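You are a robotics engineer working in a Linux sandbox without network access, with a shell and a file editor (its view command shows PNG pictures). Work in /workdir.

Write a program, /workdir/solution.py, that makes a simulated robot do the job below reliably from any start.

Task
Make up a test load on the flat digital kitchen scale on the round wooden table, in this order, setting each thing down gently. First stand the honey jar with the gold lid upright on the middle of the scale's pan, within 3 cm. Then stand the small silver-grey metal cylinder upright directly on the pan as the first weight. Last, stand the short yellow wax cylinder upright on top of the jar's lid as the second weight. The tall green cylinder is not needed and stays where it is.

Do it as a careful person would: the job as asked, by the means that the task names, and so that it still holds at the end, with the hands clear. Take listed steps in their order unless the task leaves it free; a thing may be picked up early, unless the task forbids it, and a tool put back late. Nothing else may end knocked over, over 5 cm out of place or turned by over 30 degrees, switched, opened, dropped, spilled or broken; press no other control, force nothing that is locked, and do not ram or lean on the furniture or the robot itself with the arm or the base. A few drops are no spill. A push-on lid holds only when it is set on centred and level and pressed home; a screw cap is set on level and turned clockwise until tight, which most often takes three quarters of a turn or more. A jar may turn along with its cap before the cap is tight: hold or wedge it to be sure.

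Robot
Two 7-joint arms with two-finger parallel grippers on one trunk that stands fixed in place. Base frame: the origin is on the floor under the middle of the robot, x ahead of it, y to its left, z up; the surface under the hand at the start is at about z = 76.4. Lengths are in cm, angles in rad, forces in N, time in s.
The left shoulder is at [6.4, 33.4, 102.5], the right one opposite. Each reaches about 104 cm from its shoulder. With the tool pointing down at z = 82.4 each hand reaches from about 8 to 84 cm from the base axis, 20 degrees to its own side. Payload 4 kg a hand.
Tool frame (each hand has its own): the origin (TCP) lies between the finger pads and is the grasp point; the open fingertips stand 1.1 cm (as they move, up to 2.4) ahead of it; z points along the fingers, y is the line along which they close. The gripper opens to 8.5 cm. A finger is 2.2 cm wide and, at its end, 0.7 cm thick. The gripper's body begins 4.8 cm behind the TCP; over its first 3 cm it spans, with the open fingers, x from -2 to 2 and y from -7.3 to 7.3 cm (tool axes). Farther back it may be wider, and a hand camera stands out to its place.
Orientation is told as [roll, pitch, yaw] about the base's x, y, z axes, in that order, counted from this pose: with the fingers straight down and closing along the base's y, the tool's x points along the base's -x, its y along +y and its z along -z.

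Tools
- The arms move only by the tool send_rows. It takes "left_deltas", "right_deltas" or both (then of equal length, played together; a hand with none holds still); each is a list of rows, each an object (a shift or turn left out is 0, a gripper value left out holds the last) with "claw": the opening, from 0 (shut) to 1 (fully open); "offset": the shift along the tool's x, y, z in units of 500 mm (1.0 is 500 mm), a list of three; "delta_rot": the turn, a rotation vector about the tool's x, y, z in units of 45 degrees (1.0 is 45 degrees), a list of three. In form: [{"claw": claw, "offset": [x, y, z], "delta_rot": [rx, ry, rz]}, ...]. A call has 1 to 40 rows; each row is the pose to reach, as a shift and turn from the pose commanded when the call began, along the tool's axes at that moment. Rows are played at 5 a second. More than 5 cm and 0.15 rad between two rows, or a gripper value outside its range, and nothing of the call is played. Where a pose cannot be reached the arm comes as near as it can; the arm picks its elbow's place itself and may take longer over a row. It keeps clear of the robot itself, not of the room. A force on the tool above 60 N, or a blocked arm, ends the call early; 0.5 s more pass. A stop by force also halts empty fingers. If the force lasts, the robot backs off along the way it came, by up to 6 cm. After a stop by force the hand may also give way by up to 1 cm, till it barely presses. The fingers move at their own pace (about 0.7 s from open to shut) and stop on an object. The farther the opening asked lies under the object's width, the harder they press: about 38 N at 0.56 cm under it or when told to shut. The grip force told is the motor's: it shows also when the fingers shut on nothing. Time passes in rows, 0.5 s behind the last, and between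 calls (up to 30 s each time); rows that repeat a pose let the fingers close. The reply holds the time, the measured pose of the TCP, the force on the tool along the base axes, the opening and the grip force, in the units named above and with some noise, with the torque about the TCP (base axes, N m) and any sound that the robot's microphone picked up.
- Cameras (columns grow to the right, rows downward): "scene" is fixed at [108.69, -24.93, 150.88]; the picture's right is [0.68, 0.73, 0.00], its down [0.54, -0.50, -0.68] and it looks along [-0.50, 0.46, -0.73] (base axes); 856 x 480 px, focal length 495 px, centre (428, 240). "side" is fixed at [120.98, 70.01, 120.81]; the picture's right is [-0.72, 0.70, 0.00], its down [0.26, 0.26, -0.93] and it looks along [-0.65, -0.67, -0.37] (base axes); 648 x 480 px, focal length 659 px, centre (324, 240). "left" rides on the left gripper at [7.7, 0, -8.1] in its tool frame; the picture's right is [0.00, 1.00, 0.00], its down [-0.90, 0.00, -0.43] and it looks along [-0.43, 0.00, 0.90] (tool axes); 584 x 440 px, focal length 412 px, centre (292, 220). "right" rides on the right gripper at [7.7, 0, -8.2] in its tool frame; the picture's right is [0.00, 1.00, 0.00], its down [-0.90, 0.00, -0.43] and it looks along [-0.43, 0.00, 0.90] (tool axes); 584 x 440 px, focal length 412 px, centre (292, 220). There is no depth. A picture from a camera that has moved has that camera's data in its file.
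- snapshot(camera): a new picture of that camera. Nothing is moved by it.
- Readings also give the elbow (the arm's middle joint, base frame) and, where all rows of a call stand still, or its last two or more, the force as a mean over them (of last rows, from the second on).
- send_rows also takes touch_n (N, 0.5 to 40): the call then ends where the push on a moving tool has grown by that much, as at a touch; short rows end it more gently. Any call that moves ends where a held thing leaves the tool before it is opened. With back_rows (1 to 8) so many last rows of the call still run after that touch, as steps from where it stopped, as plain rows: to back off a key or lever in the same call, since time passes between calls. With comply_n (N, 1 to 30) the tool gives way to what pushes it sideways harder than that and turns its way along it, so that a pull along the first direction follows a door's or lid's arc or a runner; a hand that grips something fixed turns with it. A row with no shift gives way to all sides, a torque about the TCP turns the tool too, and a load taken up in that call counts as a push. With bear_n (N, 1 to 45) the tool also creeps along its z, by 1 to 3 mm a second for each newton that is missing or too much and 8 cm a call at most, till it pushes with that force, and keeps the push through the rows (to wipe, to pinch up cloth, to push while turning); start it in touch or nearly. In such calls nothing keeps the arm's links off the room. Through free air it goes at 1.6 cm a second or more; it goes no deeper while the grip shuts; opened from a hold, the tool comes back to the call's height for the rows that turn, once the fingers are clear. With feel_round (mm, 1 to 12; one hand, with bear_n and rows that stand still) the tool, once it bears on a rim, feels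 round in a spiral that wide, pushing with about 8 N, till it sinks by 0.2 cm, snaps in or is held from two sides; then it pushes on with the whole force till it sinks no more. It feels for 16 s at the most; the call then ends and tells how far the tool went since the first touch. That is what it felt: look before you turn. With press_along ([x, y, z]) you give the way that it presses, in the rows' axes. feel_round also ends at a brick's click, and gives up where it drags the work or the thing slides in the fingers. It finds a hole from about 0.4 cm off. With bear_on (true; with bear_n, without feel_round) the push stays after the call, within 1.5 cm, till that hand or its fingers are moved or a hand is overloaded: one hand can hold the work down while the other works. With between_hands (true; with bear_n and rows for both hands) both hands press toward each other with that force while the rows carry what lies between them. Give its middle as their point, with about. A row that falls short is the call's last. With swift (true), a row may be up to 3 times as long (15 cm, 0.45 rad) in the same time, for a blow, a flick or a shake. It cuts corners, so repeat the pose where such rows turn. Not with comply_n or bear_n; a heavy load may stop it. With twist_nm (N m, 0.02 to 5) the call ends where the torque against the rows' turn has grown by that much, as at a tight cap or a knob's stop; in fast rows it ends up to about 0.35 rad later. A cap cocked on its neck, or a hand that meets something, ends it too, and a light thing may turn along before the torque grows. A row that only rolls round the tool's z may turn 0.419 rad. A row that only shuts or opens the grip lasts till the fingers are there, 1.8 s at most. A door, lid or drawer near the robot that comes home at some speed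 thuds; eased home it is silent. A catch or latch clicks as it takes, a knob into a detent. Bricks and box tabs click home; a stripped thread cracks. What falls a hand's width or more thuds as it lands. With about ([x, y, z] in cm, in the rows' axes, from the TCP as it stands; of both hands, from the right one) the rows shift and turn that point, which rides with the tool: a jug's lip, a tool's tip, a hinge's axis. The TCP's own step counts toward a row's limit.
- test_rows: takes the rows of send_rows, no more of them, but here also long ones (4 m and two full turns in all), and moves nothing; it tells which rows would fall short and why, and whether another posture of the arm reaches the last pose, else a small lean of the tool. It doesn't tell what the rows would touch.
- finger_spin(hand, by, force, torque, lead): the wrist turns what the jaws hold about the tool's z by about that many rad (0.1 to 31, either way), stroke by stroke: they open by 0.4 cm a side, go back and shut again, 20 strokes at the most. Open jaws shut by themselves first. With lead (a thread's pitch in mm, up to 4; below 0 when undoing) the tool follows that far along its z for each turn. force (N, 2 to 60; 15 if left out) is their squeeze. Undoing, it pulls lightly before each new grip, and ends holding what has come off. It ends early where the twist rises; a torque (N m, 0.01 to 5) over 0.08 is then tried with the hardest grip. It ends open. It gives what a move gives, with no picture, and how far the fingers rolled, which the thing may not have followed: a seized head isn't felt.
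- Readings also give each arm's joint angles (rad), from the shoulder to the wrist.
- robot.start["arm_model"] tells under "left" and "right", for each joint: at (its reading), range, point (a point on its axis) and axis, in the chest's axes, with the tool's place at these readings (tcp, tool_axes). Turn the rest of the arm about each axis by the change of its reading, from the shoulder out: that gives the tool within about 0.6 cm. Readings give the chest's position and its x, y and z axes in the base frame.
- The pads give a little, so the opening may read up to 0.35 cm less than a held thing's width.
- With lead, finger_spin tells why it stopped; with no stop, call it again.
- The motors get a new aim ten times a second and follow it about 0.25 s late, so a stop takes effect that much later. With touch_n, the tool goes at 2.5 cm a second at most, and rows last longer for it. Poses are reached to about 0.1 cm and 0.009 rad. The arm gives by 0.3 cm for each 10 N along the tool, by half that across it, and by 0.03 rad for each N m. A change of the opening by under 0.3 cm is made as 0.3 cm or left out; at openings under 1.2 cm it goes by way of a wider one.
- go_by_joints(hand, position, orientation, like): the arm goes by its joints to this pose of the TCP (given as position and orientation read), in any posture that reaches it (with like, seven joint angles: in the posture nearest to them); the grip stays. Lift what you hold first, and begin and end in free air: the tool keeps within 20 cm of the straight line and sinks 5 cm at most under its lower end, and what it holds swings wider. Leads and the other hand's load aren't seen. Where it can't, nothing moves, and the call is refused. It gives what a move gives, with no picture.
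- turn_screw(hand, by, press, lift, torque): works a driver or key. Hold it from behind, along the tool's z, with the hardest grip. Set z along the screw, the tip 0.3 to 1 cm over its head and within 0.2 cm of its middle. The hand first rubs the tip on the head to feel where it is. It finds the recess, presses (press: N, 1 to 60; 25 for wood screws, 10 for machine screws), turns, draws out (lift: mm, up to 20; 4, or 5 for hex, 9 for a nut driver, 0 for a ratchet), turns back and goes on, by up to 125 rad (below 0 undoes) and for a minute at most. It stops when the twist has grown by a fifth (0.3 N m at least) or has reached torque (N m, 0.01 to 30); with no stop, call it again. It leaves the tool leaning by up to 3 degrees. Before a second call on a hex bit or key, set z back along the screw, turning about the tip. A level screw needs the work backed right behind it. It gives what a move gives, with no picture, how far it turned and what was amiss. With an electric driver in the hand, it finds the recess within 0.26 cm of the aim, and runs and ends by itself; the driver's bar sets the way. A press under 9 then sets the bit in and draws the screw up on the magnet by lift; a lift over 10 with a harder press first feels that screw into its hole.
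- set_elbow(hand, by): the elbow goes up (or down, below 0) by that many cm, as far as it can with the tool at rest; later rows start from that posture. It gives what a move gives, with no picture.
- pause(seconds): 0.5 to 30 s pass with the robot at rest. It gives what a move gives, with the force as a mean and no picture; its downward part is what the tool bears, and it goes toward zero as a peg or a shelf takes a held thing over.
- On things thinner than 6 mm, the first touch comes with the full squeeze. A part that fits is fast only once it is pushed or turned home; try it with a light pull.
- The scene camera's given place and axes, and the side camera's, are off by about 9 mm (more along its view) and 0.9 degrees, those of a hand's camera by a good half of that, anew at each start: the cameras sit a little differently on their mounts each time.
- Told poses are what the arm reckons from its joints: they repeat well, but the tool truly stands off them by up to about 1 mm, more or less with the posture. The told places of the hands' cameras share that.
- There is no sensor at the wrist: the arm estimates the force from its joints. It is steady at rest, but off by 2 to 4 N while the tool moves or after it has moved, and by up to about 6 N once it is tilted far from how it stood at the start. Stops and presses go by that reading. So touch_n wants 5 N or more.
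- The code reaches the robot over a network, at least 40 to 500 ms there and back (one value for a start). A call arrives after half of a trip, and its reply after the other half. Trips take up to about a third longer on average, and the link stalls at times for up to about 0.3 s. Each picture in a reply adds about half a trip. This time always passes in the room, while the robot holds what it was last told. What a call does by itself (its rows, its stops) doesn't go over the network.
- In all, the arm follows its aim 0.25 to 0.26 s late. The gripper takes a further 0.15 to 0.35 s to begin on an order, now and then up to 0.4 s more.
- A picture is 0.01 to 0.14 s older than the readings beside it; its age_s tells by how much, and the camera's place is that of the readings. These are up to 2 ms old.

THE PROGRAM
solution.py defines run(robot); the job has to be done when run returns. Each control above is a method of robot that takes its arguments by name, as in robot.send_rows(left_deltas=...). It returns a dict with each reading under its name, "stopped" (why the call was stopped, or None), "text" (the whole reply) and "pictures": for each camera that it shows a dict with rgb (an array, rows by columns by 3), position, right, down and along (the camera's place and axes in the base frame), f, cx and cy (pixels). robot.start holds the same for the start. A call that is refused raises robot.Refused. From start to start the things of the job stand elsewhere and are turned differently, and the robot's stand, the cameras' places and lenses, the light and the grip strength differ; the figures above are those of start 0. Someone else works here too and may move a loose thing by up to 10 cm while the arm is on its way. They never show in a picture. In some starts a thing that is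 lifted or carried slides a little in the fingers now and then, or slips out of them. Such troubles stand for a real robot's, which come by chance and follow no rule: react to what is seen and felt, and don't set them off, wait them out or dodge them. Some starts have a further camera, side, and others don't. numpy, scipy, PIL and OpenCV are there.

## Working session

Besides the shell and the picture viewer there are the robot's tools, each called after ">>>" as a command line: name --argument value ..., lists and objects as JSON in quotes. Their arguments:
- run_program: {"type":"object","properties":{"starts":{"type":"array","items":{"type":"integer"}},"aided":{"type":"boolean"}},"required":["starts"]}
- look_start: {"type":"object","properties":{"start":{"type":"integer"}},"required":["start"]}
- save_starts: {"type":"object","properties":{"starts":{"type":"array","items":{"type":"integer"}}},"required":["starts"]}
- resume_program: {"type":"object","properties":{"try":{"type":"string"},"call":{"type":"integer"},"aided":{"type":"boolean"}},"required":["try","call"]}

Start 0 reads:
time_s: 0.0
left_position: [47.12, 33.47, 110.5]
left_orientation: [0.0, -0.002, 0.0]
left_wrist_force: [0.0, 0.0, 0.0]
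left_moment: [0.0, 0.0, 0.0]
left_grip_width: 8.51
left_gripper_force: 0.1
left_joint angles: [0.791, 0.363, 1.187, 1.428, -0.335, 1.571, -2.77]
left_elbow: [17.61, 22.71, 141.6]
right_position: [45.05, -9.13, 110.44]
right_orientation: [0.0, 0.0, 0.0]
right_wrist_force: [0.0, 0.0, 0.0]
right_moment: [0.0, 0.0, 0.0]
right_grip_width: 8.51
right_gripper_force: 0.1
right_joint angles: [0.314, 0.374, -0.365, 1.232, 0.131, 1.559, 2.484]
right_elbow: [20.6, -28.91, 141.7]
chest position: [-0.0, -0.0, 102.48]
chest axes: [[1.0, -0.0002, 0.0], [0.0002, 1.0, 0.0], [0.0, 0.0, 1.0]]
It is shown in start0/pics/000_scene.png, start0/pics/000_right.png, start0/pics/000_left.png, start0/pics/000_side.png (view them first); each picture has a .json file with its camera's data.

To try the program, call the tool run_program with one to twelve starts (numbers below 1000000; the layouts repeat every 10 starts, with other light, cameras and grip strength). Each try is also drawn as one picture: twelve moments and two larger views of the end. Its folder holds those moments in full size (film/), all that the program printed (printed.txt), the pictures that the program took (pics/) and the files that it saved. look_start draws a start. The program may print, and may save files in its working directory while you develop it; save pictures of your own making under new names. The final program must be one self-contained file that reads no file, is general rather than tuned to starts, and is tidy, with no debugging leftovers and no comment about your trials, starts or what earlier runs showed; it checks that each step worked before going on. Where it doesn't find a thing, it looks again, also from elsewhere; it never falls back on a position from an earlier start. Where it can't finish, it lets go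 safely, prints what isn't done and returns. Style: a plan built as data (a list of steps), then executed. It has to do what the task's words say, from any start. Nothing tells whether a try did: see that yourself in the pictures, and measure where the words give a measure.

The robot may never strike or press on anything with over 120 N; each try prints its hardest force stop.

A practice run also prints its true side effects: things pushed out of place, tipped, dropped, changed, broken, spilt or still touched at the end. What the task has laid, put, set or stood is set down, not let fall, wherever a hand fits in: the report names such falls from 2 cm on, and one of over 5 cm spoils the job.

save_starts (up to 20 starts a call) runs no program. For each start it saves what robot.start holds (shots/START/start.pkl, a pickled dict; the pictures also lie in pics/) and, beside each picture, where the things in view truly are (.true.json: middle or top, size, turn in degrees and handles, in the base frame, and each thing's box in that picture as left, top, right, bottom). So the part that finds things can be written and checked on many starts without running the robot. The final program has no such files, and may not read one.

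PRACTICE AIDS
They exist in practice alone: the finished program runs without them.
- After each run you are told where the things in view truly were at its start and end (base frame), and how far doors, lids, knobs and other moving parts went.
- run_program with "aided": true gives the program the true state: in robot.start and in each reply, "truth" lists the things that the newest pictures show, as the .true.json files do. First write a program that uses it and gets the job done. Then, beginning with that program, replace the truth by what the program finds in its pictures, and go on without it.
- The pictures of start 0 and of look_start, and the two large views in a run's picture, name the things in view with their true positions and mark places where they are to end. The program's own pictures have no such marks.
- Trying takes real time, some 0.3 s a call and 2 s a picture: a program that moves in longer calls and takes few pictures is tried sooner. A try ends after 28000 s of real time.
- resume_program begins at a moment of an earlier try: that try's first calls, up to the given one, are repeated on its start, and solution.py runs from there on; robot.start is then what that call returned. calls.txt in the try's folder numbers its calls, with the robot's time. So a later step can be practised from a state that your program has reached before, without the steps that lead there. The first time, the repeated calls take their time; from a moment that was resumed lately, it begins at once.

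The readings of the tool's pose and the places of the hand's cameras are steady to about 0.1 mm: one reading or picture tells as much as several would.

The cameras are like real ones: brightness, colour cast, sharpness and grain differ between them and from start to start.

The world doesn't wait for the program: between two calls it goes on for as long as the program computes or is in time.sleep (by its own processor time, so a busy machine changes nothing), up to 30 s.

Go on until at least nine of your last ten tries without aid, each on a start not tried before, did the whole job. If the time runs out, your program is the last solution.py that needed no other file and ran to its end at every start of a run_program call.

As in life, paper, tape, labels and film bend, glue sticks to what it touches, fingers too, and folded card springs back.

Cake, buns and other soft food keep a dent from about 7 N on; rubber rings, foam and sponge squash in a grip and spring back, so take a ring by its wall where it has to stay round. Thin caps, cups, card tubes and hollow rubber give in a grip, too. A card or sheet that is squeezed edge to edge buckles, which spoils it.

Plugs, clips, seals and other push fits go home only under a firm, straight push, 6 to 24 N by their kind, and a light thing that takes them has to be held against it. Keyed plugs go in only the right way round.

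```bash
cd /workdir; ls -laR . | head -50; cat start0/pics/*.json; nproc; python3 -c "import cv2,numpy,scipy,sys;print(cv2.__version__,numpy.__version__,scipy.__version__,sys.version)"
```

```text
.:
total 16
drwxr-xr-x  4 agent agent 4096 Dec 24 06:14 .
drwxr-xr-x 22 root  root  4096 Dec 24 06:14 ..
drwxr-xr-x  2 agent agent 4096 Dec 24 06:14 pics
drwxr-xr-x  3 agent agent 4096 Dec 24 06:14 start0

./pics:
total 8
drwxr-xr-x 2 agent agent 4096 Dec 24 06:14 .
drwxr-xr-x 4 agent agent 4096 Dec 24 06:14 ..

./start0:
total 12
drwxr-xr-x 3 agent agent 4096 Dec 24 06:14 .
drwxr-xr-x 4 agent agent 4096 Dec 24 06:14 ..
drwxr-xr-x 2 agent agent 4096 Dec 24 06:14 pics

./start0/pics:
total 1596
drwxr-xr-x 2 agent agent   4096 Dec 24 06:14 .
drwxr-xr-x 3 agent agent   4096 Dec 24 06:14 ..
-rw-r--r-- 1 agent agent    185 Jan  1  1970 000_left.json
-rw-r--r-- 1 agent agent 326963 Jan  1  1970 000_left.png
-rw-r--r-- 1 agent agent    193 Jan  1  1970 000_right.json
-rw-r--r-- 1 agent agent 328715 Jan  1  1970 000_right.png
-rw-r--r-- 1 agent agent    197 Jan  1  1970 000_scene.json
-rw-r--r-- 1 agent agent 591010 Jan  1  1970 000_scene.png
-rw-r--r-- 1 agent agent    193 Jan  1  1970 000_side.json
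-rw-r--r-- 1 agent agent 353670 Jan  1  1970 000_side.png
{"position": [39.37, 33.4, 118.71], "right": [0.0, 1.0, 0.0001], "down": [0.9017, 0.0, 0.4323], "along": [0.4323, 0.0001, -0.9017], "f": 412.3, "cx": 292.0, "cy": 220.0, "age_s": 0.127}{"position": [37.26, -9.12, 118.68], "right": [-0.0006, 1.0, 0.0003], "down": [0.9028, 0.0004, 0.4302], "along": [0.4302, 0.0005, -0.9028], "f": 412.3, "cx": 292.0, "cy": 220.0, "age_s": 0.123}{"position": [108.69, -24.93, 150.88], "right": [0.6797, 0.7335, 0.0], "down": [0.5355, -0.4962, -0.6833], "along": [-0.5012, 0.4644, -0.7301], "f": 495.1, "cx": 428.0, "cy": 240.0, "age_s": 0.104}{"position": [120.98, 70.01, 120.81], "right": [-0.7173, 0.6968, 0.0], "down": [0.2562, 0.2637, -0.93], "along": [-0.648, -0.667, -0.3677], "f": 659.4, "cx": 324.0, "cy": 240.0, "age_s": 0.108}2
4.12.0 2.3.5 1.16.1 3.13.15 (main, Aug  5 2026, 12:25:43) [GCC 15.3.0]
```

View /workdir/start0/pics/000_scene.png

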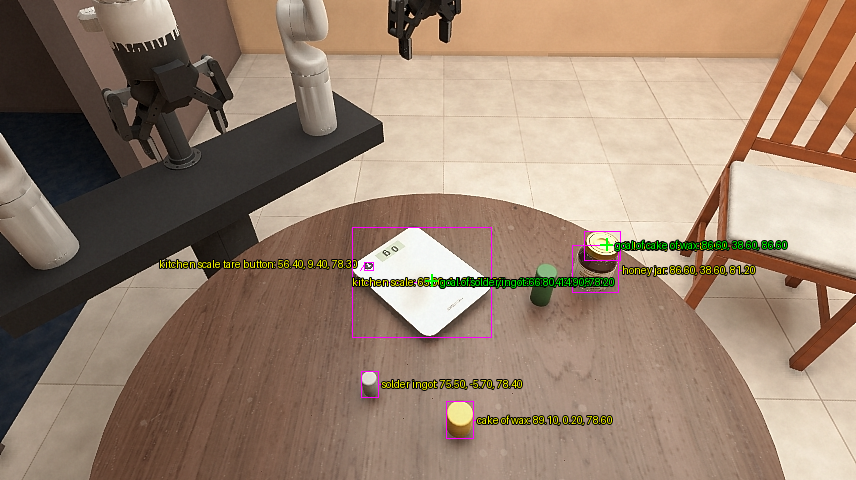

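View /workdir/start0/pics/000_right.png

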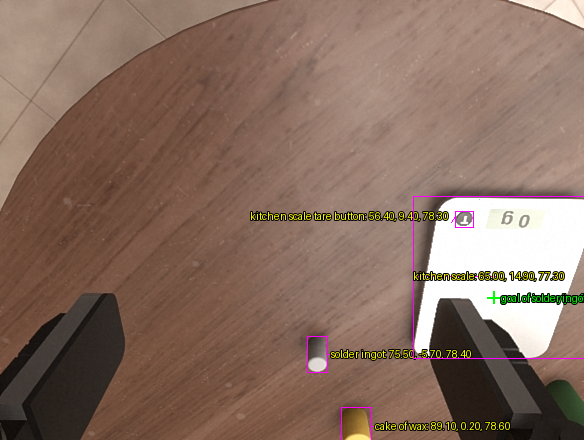

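View /workdir/start0/pics/000_left.png

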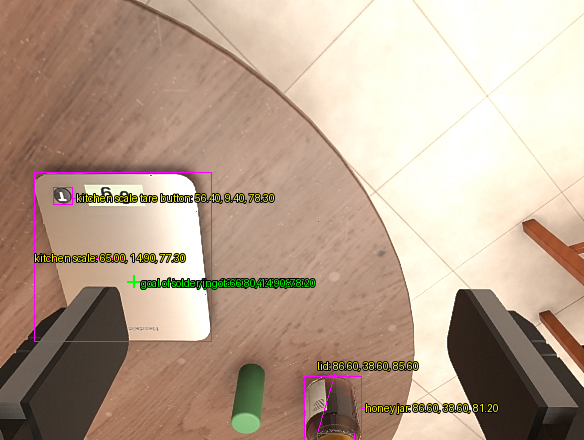

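View /workdir/start0/pics/000_side.png

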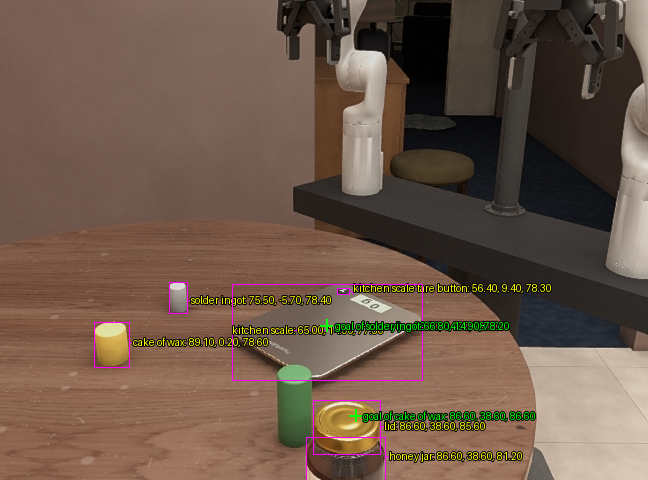

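>>> save_starts --starts '[0,1,2,3,4,5,6,7,8,9,10,11,12,13,14,15,16,17,18,19]'

```text
shots/0: start.pkl, pics/000_scene.true.json, pics/000_right.true.json, pics/000_left.true.json, pics/000_side.true.json
shots/1: start.pkl, pics/000_scene.true.json, pics/000_right.true.json, pics/000_left.true.json, pics/000_side.true.json
shots/2: start.pkl, pics/000_scene.true.json, pics/000_right.true.json, pics/000_left.true.json, pics/000_side.true.json
shots/3: start.pkl, pics/000_scene.true.json, pics/000_right.true.json, pics/000_left.true.json, pics/000_side.true.json
shots/4: start.pkl, pics/000_scene.true.json, pics/000_right.true.json, pics/000_left.true.json, pics/000_side.true.json
shots/5: start.pkl, pics/000_scene.true.json, pics/000_right.true.json, pics/000_left.true.json, pics/000_side.true.json
shots/6: start.pkl, pics/000_scene.true.json, pics/000_right.true.json, pics/000_left.true.json, pics/000_side.true.json
shots/7: start.pkl, pics/000_scene.true.json, pics/000_right.true.json, pics/000_left.true.json, pics/000_side.true.json
shots/8: start.pkl, pics/000_scene.true.json, pics/000_right.true.json, pics/000_left.true.json, pics/000_side.true.json
shots/9: start.pkl, pics/000_scene.true.json, pics/000_right.true.json, pics/000_left.true.json, pics/000_side.true.json
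shots/10: start.pkl, pics/000_scene.true.json, pics/000_right.true.json, pics/000_left.true.json, pics/000_side.true.json
shots/11: start.pkl, pics/000_scene.true.json, pics/000_right.true.json, pics/000_left.true.json, pics/000_side.true.json
shots/12: start.pkl, pics/000_scene.true.json, pics/000_right.true.json, pics/000_left.true.json, pics/000_side.true.json
shots/13: start.pkl, pics/000_scene.true.json, pics/000_right.true.json, pics/000_left.true.json, pics/000_side.true.json
shots/14: start.pkl, pics/000_scene.true.json, pics/000_right.true.json, pics/000_left.true.json, pics/000_side.true.json
shots/15: start.pkl, pics/000_scene.true.json, pics/000_right.true.json, pics/000_left.true.json, pics/000_side.true.json
shots/16: start.pkl, pics/000_scene.true.json, pics/000_right.true.json, pics/000_left.true.json, pics/000_side.true.json
shots/17: start.pkl, pics/000_scene.true.json, pics/000_right.true.json, pics/000_left.true.json, pics/000_side.true.json
shots/18: start.pkl, pics/000_scene.true.json, pics/000_right.true.json, pics/000_left.true.json, pics/000_side.true.json
shots/19: start.pkl, pics/000_scene.true.json, pics/000_right.true.json, pics/000_left.true.json, pics/000_side.true.json
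```

```bash
cd /workdir; ls shots/0 shots/0/pics; cat shots/0/pics/000_scene.true.json; echo; python3 -c "
import pickle
s=pickle.load(open('shots/0/start.pkl','rb'))
for k,v in s.items():
    if k=='pictures':
        for c,p in v.items(): print(c,{a:(b if a!='rgb' else b.shape) for a,b in p.items()})
    else: print(k,':',v)
"
```

```text
shots/0:
pics
start.pkl

shots/0/pics:
000_left.json
000_left.png
000_left.true.json
000_right.json
000_right.png
000_right.true.json
000_scene.json
000_scene.png
000_scene.true.json
000_side.json
000_side.png
000_side.true.json
{"time_s": 0.0, "things": [{"name": "honey jar", "centre": [86.6, 38.6, 81.2], "size": [7.0, 7.0, 9.6], "yaw": 20.0, "tilt": 0, "foot_top_z": [76.4, 86.0], "box": [572, 245, 618, 292]}, {"name": "kitchen scale pan", "top": [66.8, 14.9, 78.2], "size": [14.6, 14.0], "yaw": -90.0}, {"name": "solder ingot", "centre": [75.5, -5.7, 78.4], "size": [2.4, 2.4, 4.0], "yaw": 109.0, "tilt": 0, "foot_top_z": [76.4, 80.4], "box": [361, 371, 378, 397]}, {"name": "cake of wax", "centre": [89.1, 0.2, 78.6], "size": [3.8, 3.8, 4.5], "yaw": 48.0, "tilt": 0, "foot_top_z": [76.4, 80.9], "box": [446, 401, 473, 438]}, {"name": "lid", "centre": [86.6, 38.6, 85.6], "size": [6.0, 5.9, 1.4], "yaw": 20.0, "tilt": 0, "foot_top_z": [84.9, 86.3], "box": [584, 231, 620, 260]}, {"name": "kitchen scale tare button", "centre": [56.4, 9.4, 78.3], "handles": [[56.4, 9.4, 78.5]], "moves": "slides", "axis": [0.0, 0.0, -1.0], "now": -0.0, "shut_open": [0.0, 0.2], "box": [364, 262, 373, 270]}, {"name": "kitchen scale", "centre": [65.0, 14.9, 77.3], "size": [17.0, 22.0, 1.8], "yaw": -90.0, "tilt": 0, "foot_top_z": [76.4, 78.2], "box": [352, 227, 491, 337]}]}
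stopped : None
text : time_s: 0.0
left_position: [47.12, 33.47, 110.5]
left_orientation: [0.0, -0.002, 0.0]
left_wrist_force: [0.0, 0.0, 0.0]
left_moment: [0.0, 0.0, 0.0]
left_grip_width: 8.51
left_gripper_force: 0.1
left_joint angles: [0.791, 0.363, 1.187, 1.428, -0.335, 1.571, -2.77]
left_elbow: [17.61, 22.71, 141.6]
right_position: [45.05, -9.13, 110.44]
right_orientation: [0.0, 0.0, 0.0]
right_wrist_force: [0.0, 0.0, 0.0]
right_moment: [0.0, 0.0, 0.0]
right_grip_width: 8.51
right_gripper_force: 0.1
right_joint angles: [0.314, 0.374, -0.365, 1.232, 0.131, 1.559, 2.484]
right_elbow: [20.6, -28.91, 141.7]
chest position: [-0.0, -0.0, 102.48]
chest axes: [[1.0, -0.0002, 0.0], [0.0002, 1.0, 0.0], [0.0, 0.0, 1.0]]
time_s : 0.0
left_position : [47.12, 33.47, 110.5]
left_orientation : [0.0, -0.002, 0.0]
left_wrist_force : [0.0, 0.0, 0.0]
left_moment : [0.0, 0.0, 0.0]
left_grip_width : 8.51
left_gripper_force : 0.1
left_joint angles : [0.791, 0.363, 1.187, 1.428, -0.335, 1.571, -2.77]
left_elbow : [17.61, 22.71, 141.6]
right_position : [45.05, -9.13, 110.44]
right_orientation : [0.0, 0.0, 0.0]
right_wrist_force : [0.0, 0.0, 0.0]
right_moment : [0.0, 0.0, 0.0]
right_grip_width : 8.51
right_gripper_force : 0.1
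right_joint angles : [0.314, 0.374, -0.365, 1.232, 0.131, 1.559, 2.484]
right_elbow : [20.6, -28.91, 141.7]
chest position : [-0.0, -0.0, 102.48]
chest axes : [[1.0, -0.0002, 0.0], [0.0002, 1.0, 0.0], [0.0, 0.0, 1.0]]
scene {'position': array([108.69, -24.93, 150.88]), 'right': array([0.6797, 0.7335, 0.    ]), 'down': array([ 0.5355, -0.4962, -0.6833]), 'along': array([-0.5012,  0.4644, -0.7301]), 'f': 495.1, 'cx': 428.0, 'cy': 240.0, 'age_s': 0.104, 'rgb': (480, 856, 3)}
right {'position': array([ 37.26,  -9.12, 118.68]), 'right': array([-6.e-04,  1.e+00,  3.e-04]), 'down': array([9.028e-01, 4.000e-04, 4.302e-01]), 'along': array([ 4.302e-01,  5.000e-04, -9.028e-01]), 'f': 412.3, 'cx': 292.0, 'cy': 220.0, 'age_s': 0.123, 'rgb': (440, 584, 3)}
left {'position': array([ 39.37,  33.4 , 118.71]), 'right': array([0.e+00, 1.e+00, 1.e-04]), 'down': array([0.9017, 0.    , 0.4323]), 'along': array([ 4.323e-01,  1.000e-04, -9.017e-01]), 'f': 412.3, 'cx': 292.0, 'cy': 220.0, 'age_s': 0.127, 'rgb': (440, 584, 3)}
side {'position': array([120.98,  70.01, 120.81]), 'right': array([-0.7173,  0.6968,  0.    ]), 'down': array([ 0.2562,  0.2637, -0.93  ]), 'along': array([-0.648 , -0.667 , -0.3677]), 'f': 659.4, 'cx': 324.0, 'cy': 240.0, 'age_s': 0.108, 'rgb': (480, 648, 3)}
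arm_model : {'left': {'at': [0.79046, 0.36268, 1.18647, 1.42733, -0.33528, 1.57149, -2.76984], 'range': [[-3.05433, 3.05433], [-2.19911, 2.19911], [-3.05433, 3.05433], [0.03491, 2.53073], [-3.05433, 3.05433], [-2.04204, 2.04204], [-3.05433, 3.05433]], 'point': [[6.0, 33.0, -12.84], [6.38, 33.38, 0.0], [12.09, 28.52, 19.67], [17.56, 22.66, 39.13], [37.2, 29.66, 38.96], [47.07, 33.49, 38.99], [47.1, 33.48, 22.24]], 'axis': [[0.0, 0.0, -1.0], [0.7107, 0.7035, 0.0], [0.2496, -0.2521, 0.935], [-0.3433, 0.8798, 0.3289], [0.9318, 0.3629, 0.0021], [-0.3629, 0.9318, -0.0002], [0.0014, 0.0003, -1.0]], 'slides': [False, False, False, False, False, False, False], 'tcp': [47.12, 33.48, 8.04], 'tool_axes': [[-1.0, 0.0005, -0.0014], [0.0005, 1.0, 0.0003], [0.0014, 0.0003, -1.0]]}, 'right': {'at': [0.31416, 0.37437, -0.36512, 1.23238, 0.1302, 1.55806, 2.48413], 'range': [[-3.05433, 3.05433], [-2.19911, 2.19911], [-3.05433, 3.05433], [0.03491, 2.53073], [-3.05433, 3.05433], [-2.04204, 2.04204], [-3.05433, 3.05433]], 'point': [[6.0, -33.0, -12.84], [6.17, -33.51, 0.0], [13.68, -31.74, 19.58], [20.61, -28.86, 39.25], [36.72, -15.62, 39.05], [45.09, -9.13, 38.91], [45.06, -9.11, 22.17]], 'axis': [[0.0, 0.0, 1.0], [-0.309, 0.9511, 0.0], [-0.3478, -0.113, -0.9308], [-0.6047, 0.7857, 0.1306], [-0.7913, -0.6113, 0.0133], [-0.6113, 0.7914, 0.0007], [0.0009, -0.0002, 1.0]], 'slides': [False, False, False, False, False, False, False], 'tcp': [45.05, -9.11, 7.96], 'tool_axes': [[-1.0, -0.0003, 0.0009], [-0.0003, 1.0, 0.0002], [-0.0009, 0.0002, -1.0]]}}
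```

```bash
cd /workdir; cat > summ.py <<'E'
import pickle,json,glob,sys
for i in range(20):
    s=pickle.load(open(f'shots/{i}/start.pkl','rb'))
    print('---',i,list(s['pictures']),s['left_position'],s['right_position'],s['chest position'],[ (c,p['rgb'].shape,p['f'],p['position']) for c,p in s['pictures'].items() if c in('scene',)])
    T={}
    for f in glob.glob(f'shots/{i}/pics/*.true.json'):
        d=json.load(open(f))
        d=d if isinstance(d,list) else d.get('things',d)
        for t in d:
            T[t['name']]={k:v for k,v in t.items() if k not in('name','box')}
    for k,v in sorted(T.items()): print('  ',k,v)
E
python3 summ.py | cut -c1-300 | head -120
```

```text
--- 0 ['scene', 'right', 'left', 'side'] [47.12, 33.47, 110.5] [45.05, -9.13, 110.44] [-0.0, -0.0, 102.48] [('scene', (480, 856, 3), 495.1, array([108.69, -24.93, 150.88]))]
   cake of wax {'centre': [89.1, 0.2, 78.6], 'size': [3.8, 3.8, 4.5], 'yaw': 48.0, 'tilt': 0, 'foot_top_z': [76.4, 80.9]}
   honey jar {'centre': [86.6, 38.6, 81.2], 'size': [7.0, 7.0, 9.6], 'yaw': 20.0, 'tilt': 0, 'foot_top_z': [76.4, 86.0]}
   kitchen scale {'centre': [65.0, 14.9, 77.3], 'size': [17.0, 22.0, 1.8], 'yaw': -90.0, 'tilt': 0, 'foot_top_z': [76.4, 78.2]}
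   kitchen scale pan {'top': [66.8, 14.9, 78.2], 'size': [14.6, 14.0], 'yaw': -90.0}
   kitchen scale tare button {'centre': [56.4, 9.4, 78.3], 'handles': [[56.4, 9.4, 78.5]], 'moves': 'slides', 'axis': [0.0, 0.0, -1.0], 'now': -0.0, 'shut_open': [0.0, 0.2]}
   lid {'centre': [86.6, 38.6, 85.6], 'size': [6.0, 5.9, 1.4], 'yaw': 20.0, 'tilt': 0, 'foot_top_z': [84.9, 86.3]}
   solder ingot {'centre': [75.5, -5.7, 78.4], 'size': [2.4, 2.4, 4.0], 'yaw': 109.0, 'tilt': 0, 'foot_top_z': [76.4, 80.4]}
--- 1 ['scene', 'right', 'left', 'side'] [42.56, 17.35, 111.34] [41.43, -19.92, 109.04] [-0.01, -0.0, 102.48] [('scene', (480, 856, 3), 602.3, array([ 87.68,  43.37, 143.37]))]
   bar of polishing compound {'centre': [65.0, 8.0, 80.4], 'size': [3.6, 3.6, 8.0], 'yaw': -90.0, 'tilt': 0, 'foot_top_z': [76.4, 84.4]}
   cake of wax {'centre': [65.5, -9.3, 78.6], 'size': [3.8, 3.8, 4.5], 'yaw': 94.0, 'tilt': 0, 'foot_top_z': [76.4, 80.9]}
   honey jar {'centre': [60.0, 22.2, 81.2], 'size': [7.0, 7.0, 9.6], 'yaw': 101.0, 'tilt': 0, 'foot_top_z': [76.4, 86.0]}
   kitchen scale {'centre': [47.0, -5.0, 77.3], 'size': [17.0, 22.0, 1.8], 'yaw': -90.0, 'tilt': 0, 'foot_top_z': [76.4, 78.2]}
   kitchen scale pan {'top': [48.8, -5.0, 78.2], 'size': [14.6, 14.0], 'yaw': -90.0}
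   kitchen scale tare button {'centre': [38.4, -10.5, 78.3], 'handles': [[38.4, -10.5, 78.5]], 'moves': 'slides', 'axis': [0.0, 0.0, -1.0], 'now': -0.0, 'shut_open': [0.0, 0.2]}
   lid {'centre': [60.0, 22.2, 85.6], 'size': [6.0, 5.9, 1.4], 'yaw': 101.0, 'tilt': 0, 'foot_top_z': [84.9, 86.3]}
   solder ingot {'centre': [50.1, -17.9, 78.4], 'size': [2.4, 2.4, 4.0], 'yaw': 177.0, 'tilt': 0, 'foot_top_z': [76.4, 80.4]}
--- 2 ['scene', 'right', 'left', 'side'] [26.54, 60.68, 112.42] [37.39, -4.1, 109.2] [-0.01, -0.01, 102.47] [('scene', (480, 856, 3), 505.1, array([ 68.49, -45.95, 143.33]))]
   cake of wax {'centre': [47.4, -7.2, 78.6], 'size': [3.8, 3.8, 4.5], 'yaw': 34.0, 'tilt': 0, 'foot_top_z': [76.4, 80.9]}
   honey jar {'centre': [64.3, 33.3, 81.2], 'size': [7.0, 7.0, 9.6], 'yaw': -52.0, 'tilt': 0, 'foot_top_z': [76.4, 86.0]}
   kitchen scale {'centre': [60.0, 9.5, 77.3], 'size': [17.0, 22.0, 1.8], 'yaw': -90.0, 'tilt': 0, 'foot_top_z': [76.4, 78.2]}
   kitchen scale pan {'top': [61.8, 9.5, 78.2], 'size': [14.6, 14.0], 'yaw': -90.0}
   kitchen scale tare button {'centre': [51.4, 4.0, 78.3], 'handles': [[51.4, 4.0, 78.5]], 'moves': 'slides', 'axis': [0.0, 0.0, -1.0], 'now': -0.0, 'shut_open': [0.0, 0.2]}
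   lid {'centre': [64.3, 33.3, 85.6], 'size': [6.0, 5.9, 1.4], 'yaw': -52.0, 'tilt': 0, 'foot_top_z': [84.9, 86.3]}
   solder ingot {'centre': [63.2, -2.4, 78.4], 'size': [2.4, 2.4, 4.0], 'yaw': -162.0, 'tilt': 0, 'foot_top_z': [76.4, 80.4]}
--- 3 ['scene', 'right', 'left', 'side'] [31.89, 56.25, 106.95] [43.39, -15.36, 112.6] [0.0, -0.02, 102.47] [('scene', (480, 856, 3), 659.4, array([ 50.23,  81.91, 166.71]))]
   cake of wax {'centre': [66.2, -27.5, 78.6], 'size': [3.8, 3.8, 4.5], 'yaw': 106.0, 'tilt': 0, 'foot_top_z': [76.4, 80.9]}
   honey jar {'centre': [94.1, 27.4, 81.2], 'size': [7.0, 7.0, 9.6], 'yaw': -109.0, 'tilt': 0, 'foot_top_z': [76.4, 86.0]}
   kitchen scale pan {'top': [74.6, 0.0, 78.2], 'size': [14.6, 14.0], 'yaw': -90.0}
   kitchen scale tare button {'centre': [64.2, -5.5, 78.3], 'handles': [[64.2, -5.5, 78.5]], 'moves': 'slides', 'axis': [0.0, 0.0, -1.0], 'now': -0.0, 'shut_open': [0.0, 0.2]}
   lid {'centre': [94.1, 27.4, 85.6], 'size': [6.0, 5.9, 1.4], 'yaw': -109.0, 'tilt': 0, 'foot_top_z': [84.9, 86.3]}
   solder ingot {'centre': [72.4, -38.9, 78.4], 'size': [2.4, 2.4, 4.0], 'yaw': 157.0, 'tilt': 0, 'foot_top_z': [76.4, 80.4]}
--- 4 ['scene', 'right', 'left', 'side'] [53.89, 7.01, 105.47] [51.32, -37.33, 107.03] [0.02, 0.02, 102.49] [('scene', (480, 856, 3), 659.4, array([ 25.88,  76.45, 163.66]))]
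   bar of polishing compound {'centre': [78.0, -4.6, 80.4], 'size': [3.6, 3.6, 8.0], 'yaw': -90.0, 'tilt': 0, 'foot_top_z': [76.4, 84.4]}
   cake of wax {'centre': [82.9, -20.4, 78.6], 'size': [3.8, 3.8, 4.5], 'yaw': -154.0, 'tilt': 0, 'foot_top_z': [76.4, 80.9]}
   honey jar {'centre': [41.7, -10.3, 81.2], 'size': [7.0, 7.0, 9.6], 'yaw': -136.0, 'tilt': 0, 'foot_top_z': [76.4, 86.0]}
   kitchen scale {'centre': [60.0, -17.6, 77.3], 'size': [17.0, 22.0, 1.8], 'yaw': -90.0, 'tilt': 0, 'foot_top_z': [76.4, 78.2]}
   kitchen scale pan {'top': [61.8, -17.6, 78.2], 'size': [14.6, 14.0], 'yaw': -90.0}
   kitchen scale tare button {'centre': [51.4, -23.1, 78.3], 'handles': [[51.4, -23.1, 78.5]], 'moves': 'slides', 'axis': [0.0, 0.0, -1.0], 'now': -0.0, 'shut_open': [0.0, 0.2]}
   lid {'centre': [41.7, -10.3, 85.6], 'size': [6.0, 5.9, 1.4], 'yaw': -136.0, 'tilt': 0, 'foot_top_z': [84.9, 86.3]}
   solder ingot {'centre': [74.8, -26.8, 78.4], 'size': [2.4, 2.4, 4.0], 'yaw': -19.0, 'tilt': 0, 'foot_top_z': [76.4, 80.4]}
--- 5 ['scene', 'right', 'left', 'side'] [43.16, 16.01, 111.48] [41.09, -20.85, 111.1] [0.03, 0.0, 102.49] [('scene', (480, 856, 3), 487.7, array([ 56.03, -48.5 , 156.77]))]
   cake of wax {'centre': [66.7, -19.6, 78.6], 'size': [3.8, 3.8, 4.5], 'yaw': 60.0, 'tilt': 0, 'foot_top_z': [76.4, 80.9]}
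   honey jar {'centre': [57.6, 22.2, 81.2], 'size': [7.0, 7.0, 9.6], 'yaw': -21.0, 'tilt': 0, 'foot_top_z': [76.4, 86.0]}
   kitchen scale {'centre': [60.4, 0.0, 77.3], 'size': [17.0, 22.0, 1.8], 'yaw': -90.0, 'tilt': 0, 'foot_top_z': [76.4, 78.2]}
   kitchen scale pan {'top': [62.2, 0.0, 78.2], 'size': [14.6, 14.0], 'yaw': -90.0}
   kitchen scale tare button {'centre': [51.8, -5.5, 78.3], 'handles': [[51.8, -5.5, 78.5]], 'moves': 'slides', 'axis': [0.0, 0.0, -1.0], 'now': -0.0, 'shut_open': [0.0, 0.2]}
   lid {'centre': [57.6, 22.2, 85.6], 'size': [6.0, 5.9, 1.4], 'yaw': -21.0, 'tilt': 0, 'foot_top_z': [84.9, 86.3]}
   solder ingot {'centre': [64.1, -25.5, 78.4], 'size': [2.4, 2.4, 4.0], 'yaw': -7.0, 'tilt': 0, 'foot_top_z': [76.4, 80.4]}
--- 6 ['scene', 'right', 'left', 'side'] [47.3, 26.72, 107.81] [44.62, -11.33, 110.02] [-0.01, -0.01, 102.46] [('scene', (480, 856, 3), 607.5, array([ 90.81, -51.22, 149.66]))]
   bar of polishing compound {'centre': [78.0, 21.8, 80.4], 'size': [3.6, 3.6, 8.0], 'yaw': -90.0, 'tilt': 0, 'foot_top_z': [76.4, 84.4]}
   cake of wax {'centre': [76.8, 7.1, 78.6], 'size': [3.8, 3.8, 4.5], 'yaw': -11.0, 'tilt': 0, 'foot_top_z': [76.4, 80.9]}
   honey jar {'centre': [68.2, 25.7, 81.2], 'size': [7.0, 7.0, 9.6], 'yaw': 151.0, 'tilt': 0, 'foot_top_z': [76.4, 86.0]}
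   kitchen scale {'centre': [60.0, 8.8, 77.3], 'size': [17.0, 22.0, 1.8], 'yaw': -90.0, 'tilt': 0, 'foot_top_z': [76.4, 78.2]}
   kitchen scale pan {'top': [61.8, 8.8, 78.2], 'size': [14.6, 14.0], 'yaw': -90.0}
   kitchen scale tare button {'centre': [51.4, 3.3, 78.3], 'handles': [[51.4, 3.3, 78.5]], 'moves': 'slides', 'axis': [0.0, 0.0, -1.0], 'now': -0.0, 'shut_open': [0.0, 0.2]}
   lid {'centre': [68.2, 25.7, 85.6], 'size': [6.0, 5.9, 1.4], 'yaw': 151.0, 'tilt': 0, 'foot_top_z': [84.9, 86.3]}
   solder ingot {'centre': [57.2, -25.9, 78.4], 'size': [2.4, 2.4, 4.0], 'yaw': -38.0, 'tilt': 0, 'foot_top_z': [76.4, 80.4]}
--- 7 ['scene', 'right', 'left', 'side'] [51.19, 18.11, 101.95] [42.98, -16.43, 107.5] [0.02, 0.01, 102.48] [('scene', (480, 856, 3), 659.4, array([ 90.75,  49.75, 148.28]))]
   bar of polishing compound {'centre': [69.2, 8.0, 80.4], 'size': [3.6, 3.6, 8.0], 'yaw': -90.0, 'tilt': 0, 'foot_top_z': [76.4, 84.4]}
   cake of wax {'centre': [78.3, -18.3, 78.6], 'size': [3.8, 3.8, 4.5], 'yaw': -1.0, 'tilt': 0, 'foot_top_z': [76.4, 80.9]}
   honey jar {'centre': [57.7, 17.1, 81.2], 'size': [7.0, 7.0, 9.6], 'yaw': 6.0, 'tilt': 0, 'foot_top_z': [76.4, 86.0]}
   kitchen scale {'centre': [51.2, -5.0, 77.3], 'size': [17.0, 22.0, 1.8], 'yaw': -90.0, 'tilt': 0, 'foot_top_z': [76.4, 78.2]}
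   kitchen scale pan {'top': [53.0, -5.0, 78.2], 'size': [14.6, 14.0], 'yaw': -90.0}
   kitchen scale tare button {'centre': [42.6, -10.5, 78.3], 'handles': [[42.6, -10.5, 78.5]], 'moves': 'slides', 'axis': [0.0, 0.0, -1.0], 'now': -0.0, 'shut_open': [0.0, 0.2]}
   lid {'centre': [57.7, 17.1, 85.6], 'size': [6.0, 5.9, 1.4], 'yaw': 6.0, 'tilt': 0, 'foot_top_z': [84.9, 86.3]}
   solder ingot {'centre': [45.9, -19.5, 78.4], 'size': [2.4, 2.4, 4.0], 'yaw': 105.0, 'tilt': 0, 'foot_top_z': [76.4, 80.4]}
--- 8 ['scene', 'right', 'left', 'side'] [46.97, 41.49, 103.18] [45.08, -9.1, 104.99] [-0.02, -0.01, 102.47] [('scene', (480, 856, 3), 659.4, array([125.51, -13.32, 150.4 ]))]
   bar of polishing compound {'centre': [78.0, 29.9, 80.4], 'size': [3.6, 3.6, 8.0], 'yaw': -90.0, 'tilt': 0, 'foot_top_z': [76.4, 84.4]}
   cake of wax {'centre': [56.5, -10.1, 78.6], 'size': [3.8, 3.8, 4.5], 'yaw': 131.0, 'tilt': 0, 'foot_top_z': [76.4, 80.9]}
   honey jar {'centre': [80.4, 46.2, 81.2], 'size': [7.0, 7.0, 9.6], 'yaw': 130.0, 'tilt': 0, 'foot_top_z': [76.4, 86.0]}
   kitchen scale {'centre': [60.0, 16.9, 77.3], 'size': [17.0, 22.0, 1.8], 'yaw': -90.0, 'tilt': 0, 'foot_top_z': [76.4, 78.2]}
   kitchen scale pan {'top': [61.8, 16.9, 78.2], 'size': [14.6, 14.0], 'yaw': -90.0}
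   kitchen scale tare button {'centre': [51.4, 11.4, 78.3], 'handles': [[51.4, 11.4, 78.5]], 'moves': 'slides', 'axis': [0.0, 0.0, -1.0], 'now': -0.0, 'shut_open': [0.0, 0.2]}
   lid {'centre': [80.4, 46.2, 85.6], 'size': [6.0, 5.9, 1.4], 'yaw': 130.0, 'tilt': 0, 'foot_top_z': [84.9, 86.3]}
   solder ingot {'centre': [62.4, -17.2, 78.4], 'size': [2.4, 2.4, 4.0], 'yaw': -126.0, 'tilt': 0, 'foot_top_z': [76.4, 80.4]}
--- 9 ['scene', 'right', 'left', 'side'] [41.83, 19.03, 107.16] [42.25, -18.07, 111.82] [0.0, 0.01, 102.48] [('scene', (480, 856, 3), 516.9, array([ 99.32,  14.43, 155.65]))]
   cake of wax {'centre': [57.0, -16.7, 78.6], 'size': [3.8, 3.8, 4.5], 'yaw': 60.0, 'tilt': 0, 'foot_top_z': [76.4, 80.9]}
   honey jar {'centre': [53.6, 5.7, 81.2], 'size': [7.0, 7.0, 9.6], 'yaw': 92.0, 'tilt': 0, 'foot_top_z': [76.4, 86.0]}
   kitchen scale pan {'top': [72.0, 0.0, 78.2], 'size': [14.6, 14.0], 'yaw': -90.0}
   kitchen scale tare button {'centre': [61.6, -5.5, 78.3], 'handles': [[61.6, -5.5, 78.5]], 'moves': 'slides', 'axis': [0.0, 0.0, -1.0], 'now': -0.0, 'shut_open': [0.0, 0.2]}
   lid {'centre': [53.6, 5.7, 85.6], 'size': [6.0, 5.9, 1.4], 'yaw': 92.0, 'tilt': 0, 'foot_top_z': [84.9, 86.3]}
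   solder ingot {'centre': [42.9, -12.7, 78.4], 'size': [2.4, 2.4, 4.0], 'yaw': -42.0, 'tilt': 0, 'foot_top_z': [76.4, 80.4]}
--- 10 ['scene', 'right', 'left', 'side'] [25.7, 61.63, 112.59] [45.27, -8.15, 110.68] [-0.01, 0.01, 102.47] [('scene', (480, 856, 3), 561.5, array([100.85,  68.74, 169.91]))]
   cake of wax {'centre': [89.1, 0.2, 78.6], 'size': [3.8, 3.8, 4.5], 'yaw': 48.0, 'tilt': 0, 'foot_top_z': [76.4, 80.9]}
   honey jar {'centre': [86.6, 38.6, 81.2], 'size': [7.0, 7.0, 9.6], 'yaw': 20.0, 'tilt': 0, 'foot_top_z': [76.4, 86.0]}
   kitchen scale {'centre': [65.0, 14.9, 77.3], 'size': [17.0, 22.0, 1.8], 'yaw': -90.0, 'tilt': 0, 'foot_top_z': [76.4, 78.2]}
   kitchen scale pan {'top': [66.8, 14.9, 78.2], 'size': [14.6, 14.0], 'yaw': -90.0}
   kitchen scale tare button {'centre': [56.4, 9.4, 78.3], 'handles': [[56.4, 9.4, 78.5]], 'moves': 'slides', 'axis': [0.0, 0.0, -1.0], 'now': -0.0, 'shut_open': [0.0, 0.2]}
   lid {'centre': [86.6, 38.6, 85.6], 'size': [6.0, 5.9, 1.4], 'yaw': 20.0, 'tilt': 0, 'foot_top_z': [84.9, 86.3]}
   solder ingot {'centre': [75.5, -5.7, 78.4], 'size': [2.4, 2.4, 4.0], 'yaw': 109.0, 'tilt': 0, 'foot_top_z': [76.4, 80.4]}
--- 11 ['scene', 'right', 'left', 'side'] [47.67, 26.17, 107.21] [49.67, -22.09, 105.45] [-0.01, 0.0, 102.48] [('scene', (480, 856, 3), 546.8, array([ 87.75, -17.69, 153.85]))]
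   bar of polishing compound {'centre': [65.0, 8.0, 80.4], 'size': [3.6, 3.6, 8.0], 'yaw': -90.0, 'tilt': 0, 'foot_top_z': [76.4, 84.4]}
   cake of wax {'centre': [65.5, -9.3, 78.6], 'size': [3.8, 3.8, 4.5], 'yaw': 94.0, 'tilt': 0, 'foot_top_z': [76.4, 80.9]}
   honey jar {'centre': [60.0, 22.2, 81.2], 'size': [7.0, 7.0, 9.6], 'yaw': 101.0, 'tilt': 0, 'foot_top_z': [76.4, 86.0]}
   kitchen scale {'centre': [47.0, -5.0, 77.3], 'size': [17.0, 22.0, 1.8], 'yaw': -90.0, 'tilt': 0, 'foot_top_z': [76.4, 78.2]}
   kitchen scale pan {'top': [48.8, -5.0, 78.2], 'size': [14.6, 14.0], 'yaw': -90.0}
   kitchen scale tare button {'centre': [38.4, -10.5, 78.3], 'handles': [[38.4, -10.5, 78.5]], 'moves': 'slides', 'axis': [0.0, 0.0, -1.0], 'now': -0.0, 'shut_open': [0.0, 0.2]}
   lid {'centre': [60.0, 22.2, 85.6], 'size': [6.0, 5.9, 1.4], 'yaw': 101.0, 'tilt': 0, 'foot_top_z': [84.9, 86.3]}
   solder ingot {'centre': [50.1, -17.9, 78.4], 'size': [2.4, 2.4, 4.0], 'yaw': 177.0, 'tilt': 0, 'foot_top_z': [76.4, 80.4]}
--- 12 ['scene', 'right', 'left', 'side'] [53.35, 36.81, 102.81] [44.48, -11.59, 106.15] [0.01, -0.0, 102.48] [('scene', (480, 856, 3), 659.4, array([ 53.11, -67.18, 167.5 ]))]
   bar of polishing compound {'centre': [78.0, 22.5, 80.4], 'size': [3.6, 3.6, 8.0], 'yaw': -90.0, 'tilt': 0, 'foot_top_z': [76.4, 84.4]}
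   cake of wax {'centre': [47.4, -7.2, 78.6], 'size': [3.8, 3.8, 4.5], 'yaw': 34.0, 'tilt': 0, 'foot_top_z': [76.4, 80.9]}
   honey jar {'centre': [64.3, 33.3, 81.2], 'size': [7.0, 7.0, 9.6], 'yaw': -52.0, 'tilt': 0, 'foot_top_z': [76.4, 86.0]}
   kitchen scale {'centre': [60.0, 9.5, 77.3], 'size': [17.0, 22.0, 1.8], 'yaw': -90.0, 'tilt': 0, 'foot_top_z': [76.4, 78.2]}
   kitchen scale pan {'top': [61.8, 9.5, 78.2], 'size': [14.6, 14.0], 'yaw': -90.0}
   kitchen scale tare button {'centre': [51.4, 4.0, 78.3], 'handles': [[51.4, 4.0, 78.5]], 'moves': 'slides', 'axis': [0.0, 0.0, -1.0], 'now': -0.0, 'shut_open': [0.0, 0.2]}
   lid {'centre': [64.3, 33.3, 85.6], 'size': [6.0, 5.9, 1.4], 'yaw': -52.0, 'tilt': 0, 'foot_top_z': [84.9, 86.3]}
   solder ingot {'centre': [63.2, -2.4, 78.4], 'size': [2.4, 2.4, 4.0], 'yaw': -162.0, 'tilt': 0, 'foot_top_z': [76.4, 80.4]}
--- 13 ['scene', 'right', 'left', 'side'] [42.82, 16.63, 111.27] [41.66, -19.45, 108.17] [-0.01, -0.0, 102.49] [('scene', (480, 856, 3), 659.4, array([ 33.35,  57.45, 145.46]))]
   cake of wax {'centre': [66.2, -27.5, 78.6], 'size': [3.8, 3.8, 4.5], 'yaw': 106.0, 'tilt': 0, 'foot_top_z': [76.4, 80.9]}
   honey jar {'centre': [94.1, 27.4, 81.2], 'size': [7.0, 7.0, 9.6], 'yaw': -109.0, 'tilt': 0, 'foot_top_z': [76.4, 86.0]}
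   kitchen scale pan {'top': [74.6, 0.0, 78.2], 'size': [14.6, 14.0], 'yaw': -90.0}
   kitchen scale tare button {'centre': [64.2, -5.5, 78.3], 'handles': [[64.2, -5.5, 78.5]], 'moves': 'slides', 'axis': [0.0, 0.0, -1.0], 'now': -0.0, 'shut_open': [0.0, 0.2]}
   lid {'centre': [94.1, 27.4, 85.6], 'size': [6.0, 5.9, 1.4], 'yaw': -109.0, 'tilt': 0, 'foot_top_z': [84.9, 86.3]}
   solder ingot {'centre': [72.4, -38.9, 78.4], 'size': [2.4, 2.4, 4.0], 'yaw': 157.0, 'tilt': 0, 'foot_top_z': [76.4, 80.4]}
--- 14 ['scene', 'right', 'left', 'side'] [58.2, 7.21, 105.72] [45.53, -38.59, 111.27] [0.01, 0.01, 102.47] [('scene', (480, 856, 3), 659.4, array([142.29,  -1.36, 223.21]))]
   bar of polishing compound {'centre': [78.0, -4.6, 80.4], 'size': [3.6, 3.6, 8.0], 'yaw': -90.0, 'tilt': 0, 'foot_top_z': [76.4, 84.4]}
   cake of wax {'centre': [82.9, -20.4, 78.6], 'size': [3.8, 3.8, 4.5], 'yaw': -154.0, 'tilt': 0, 'foot_top_z': [76.4, 80.9]}
   honey jar {'centre': [41.7, -10.3, 81.2], 'size': [7.0, 7.0, 9.6], 'yaw': -136.0, 'tilt': 0, 'foot_top_z': [76.4, 86.0]}
```

```bash
cd /workdir; cat > mont.py <<'E'
import sys
from PIL import Image, ImageDraw
def mont(files,out,cols=3,w=640):
    ims=[Image.open(f).convert('RGB') for f in files]
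    ims=[im.resize((w,int(im.height*w/im.width))) for im in ims]
    h=max(i.height for i in ims)
    rows=(len(ims)+cols-1)//cols
    M=Image.new('RGB',(cols*w,rows*h))
    for k,(im,f) in enumerate(zip(ims,files)):
        ImageDraw.Draw(im).text((3,3),f[-40:],fill=(255,0,255))
        M.paste(im,((k%cols)*w,(k//cols)*h))
    M.save(out)
if __name__=='__main__':
    mont(sys.argv[4:],sys.argv[1],int(sys.argv[2]),int(sys.argv[3]))
E
mkdir -p v
python3 mont.py v/a.png 3 640 $(for i in 1 2 3 4 5 6 7 8 9 10 11 12; do echo shots/$i/pics/000_scene.png; done)
python3 mont.py v/b.png 4 480 $(for i in 1 2 3 4 5 6 7 8; do echo shots/$i/pics/000_left.png shots/$i/pics/000_right.png; done)
```

```text
(no output)
```

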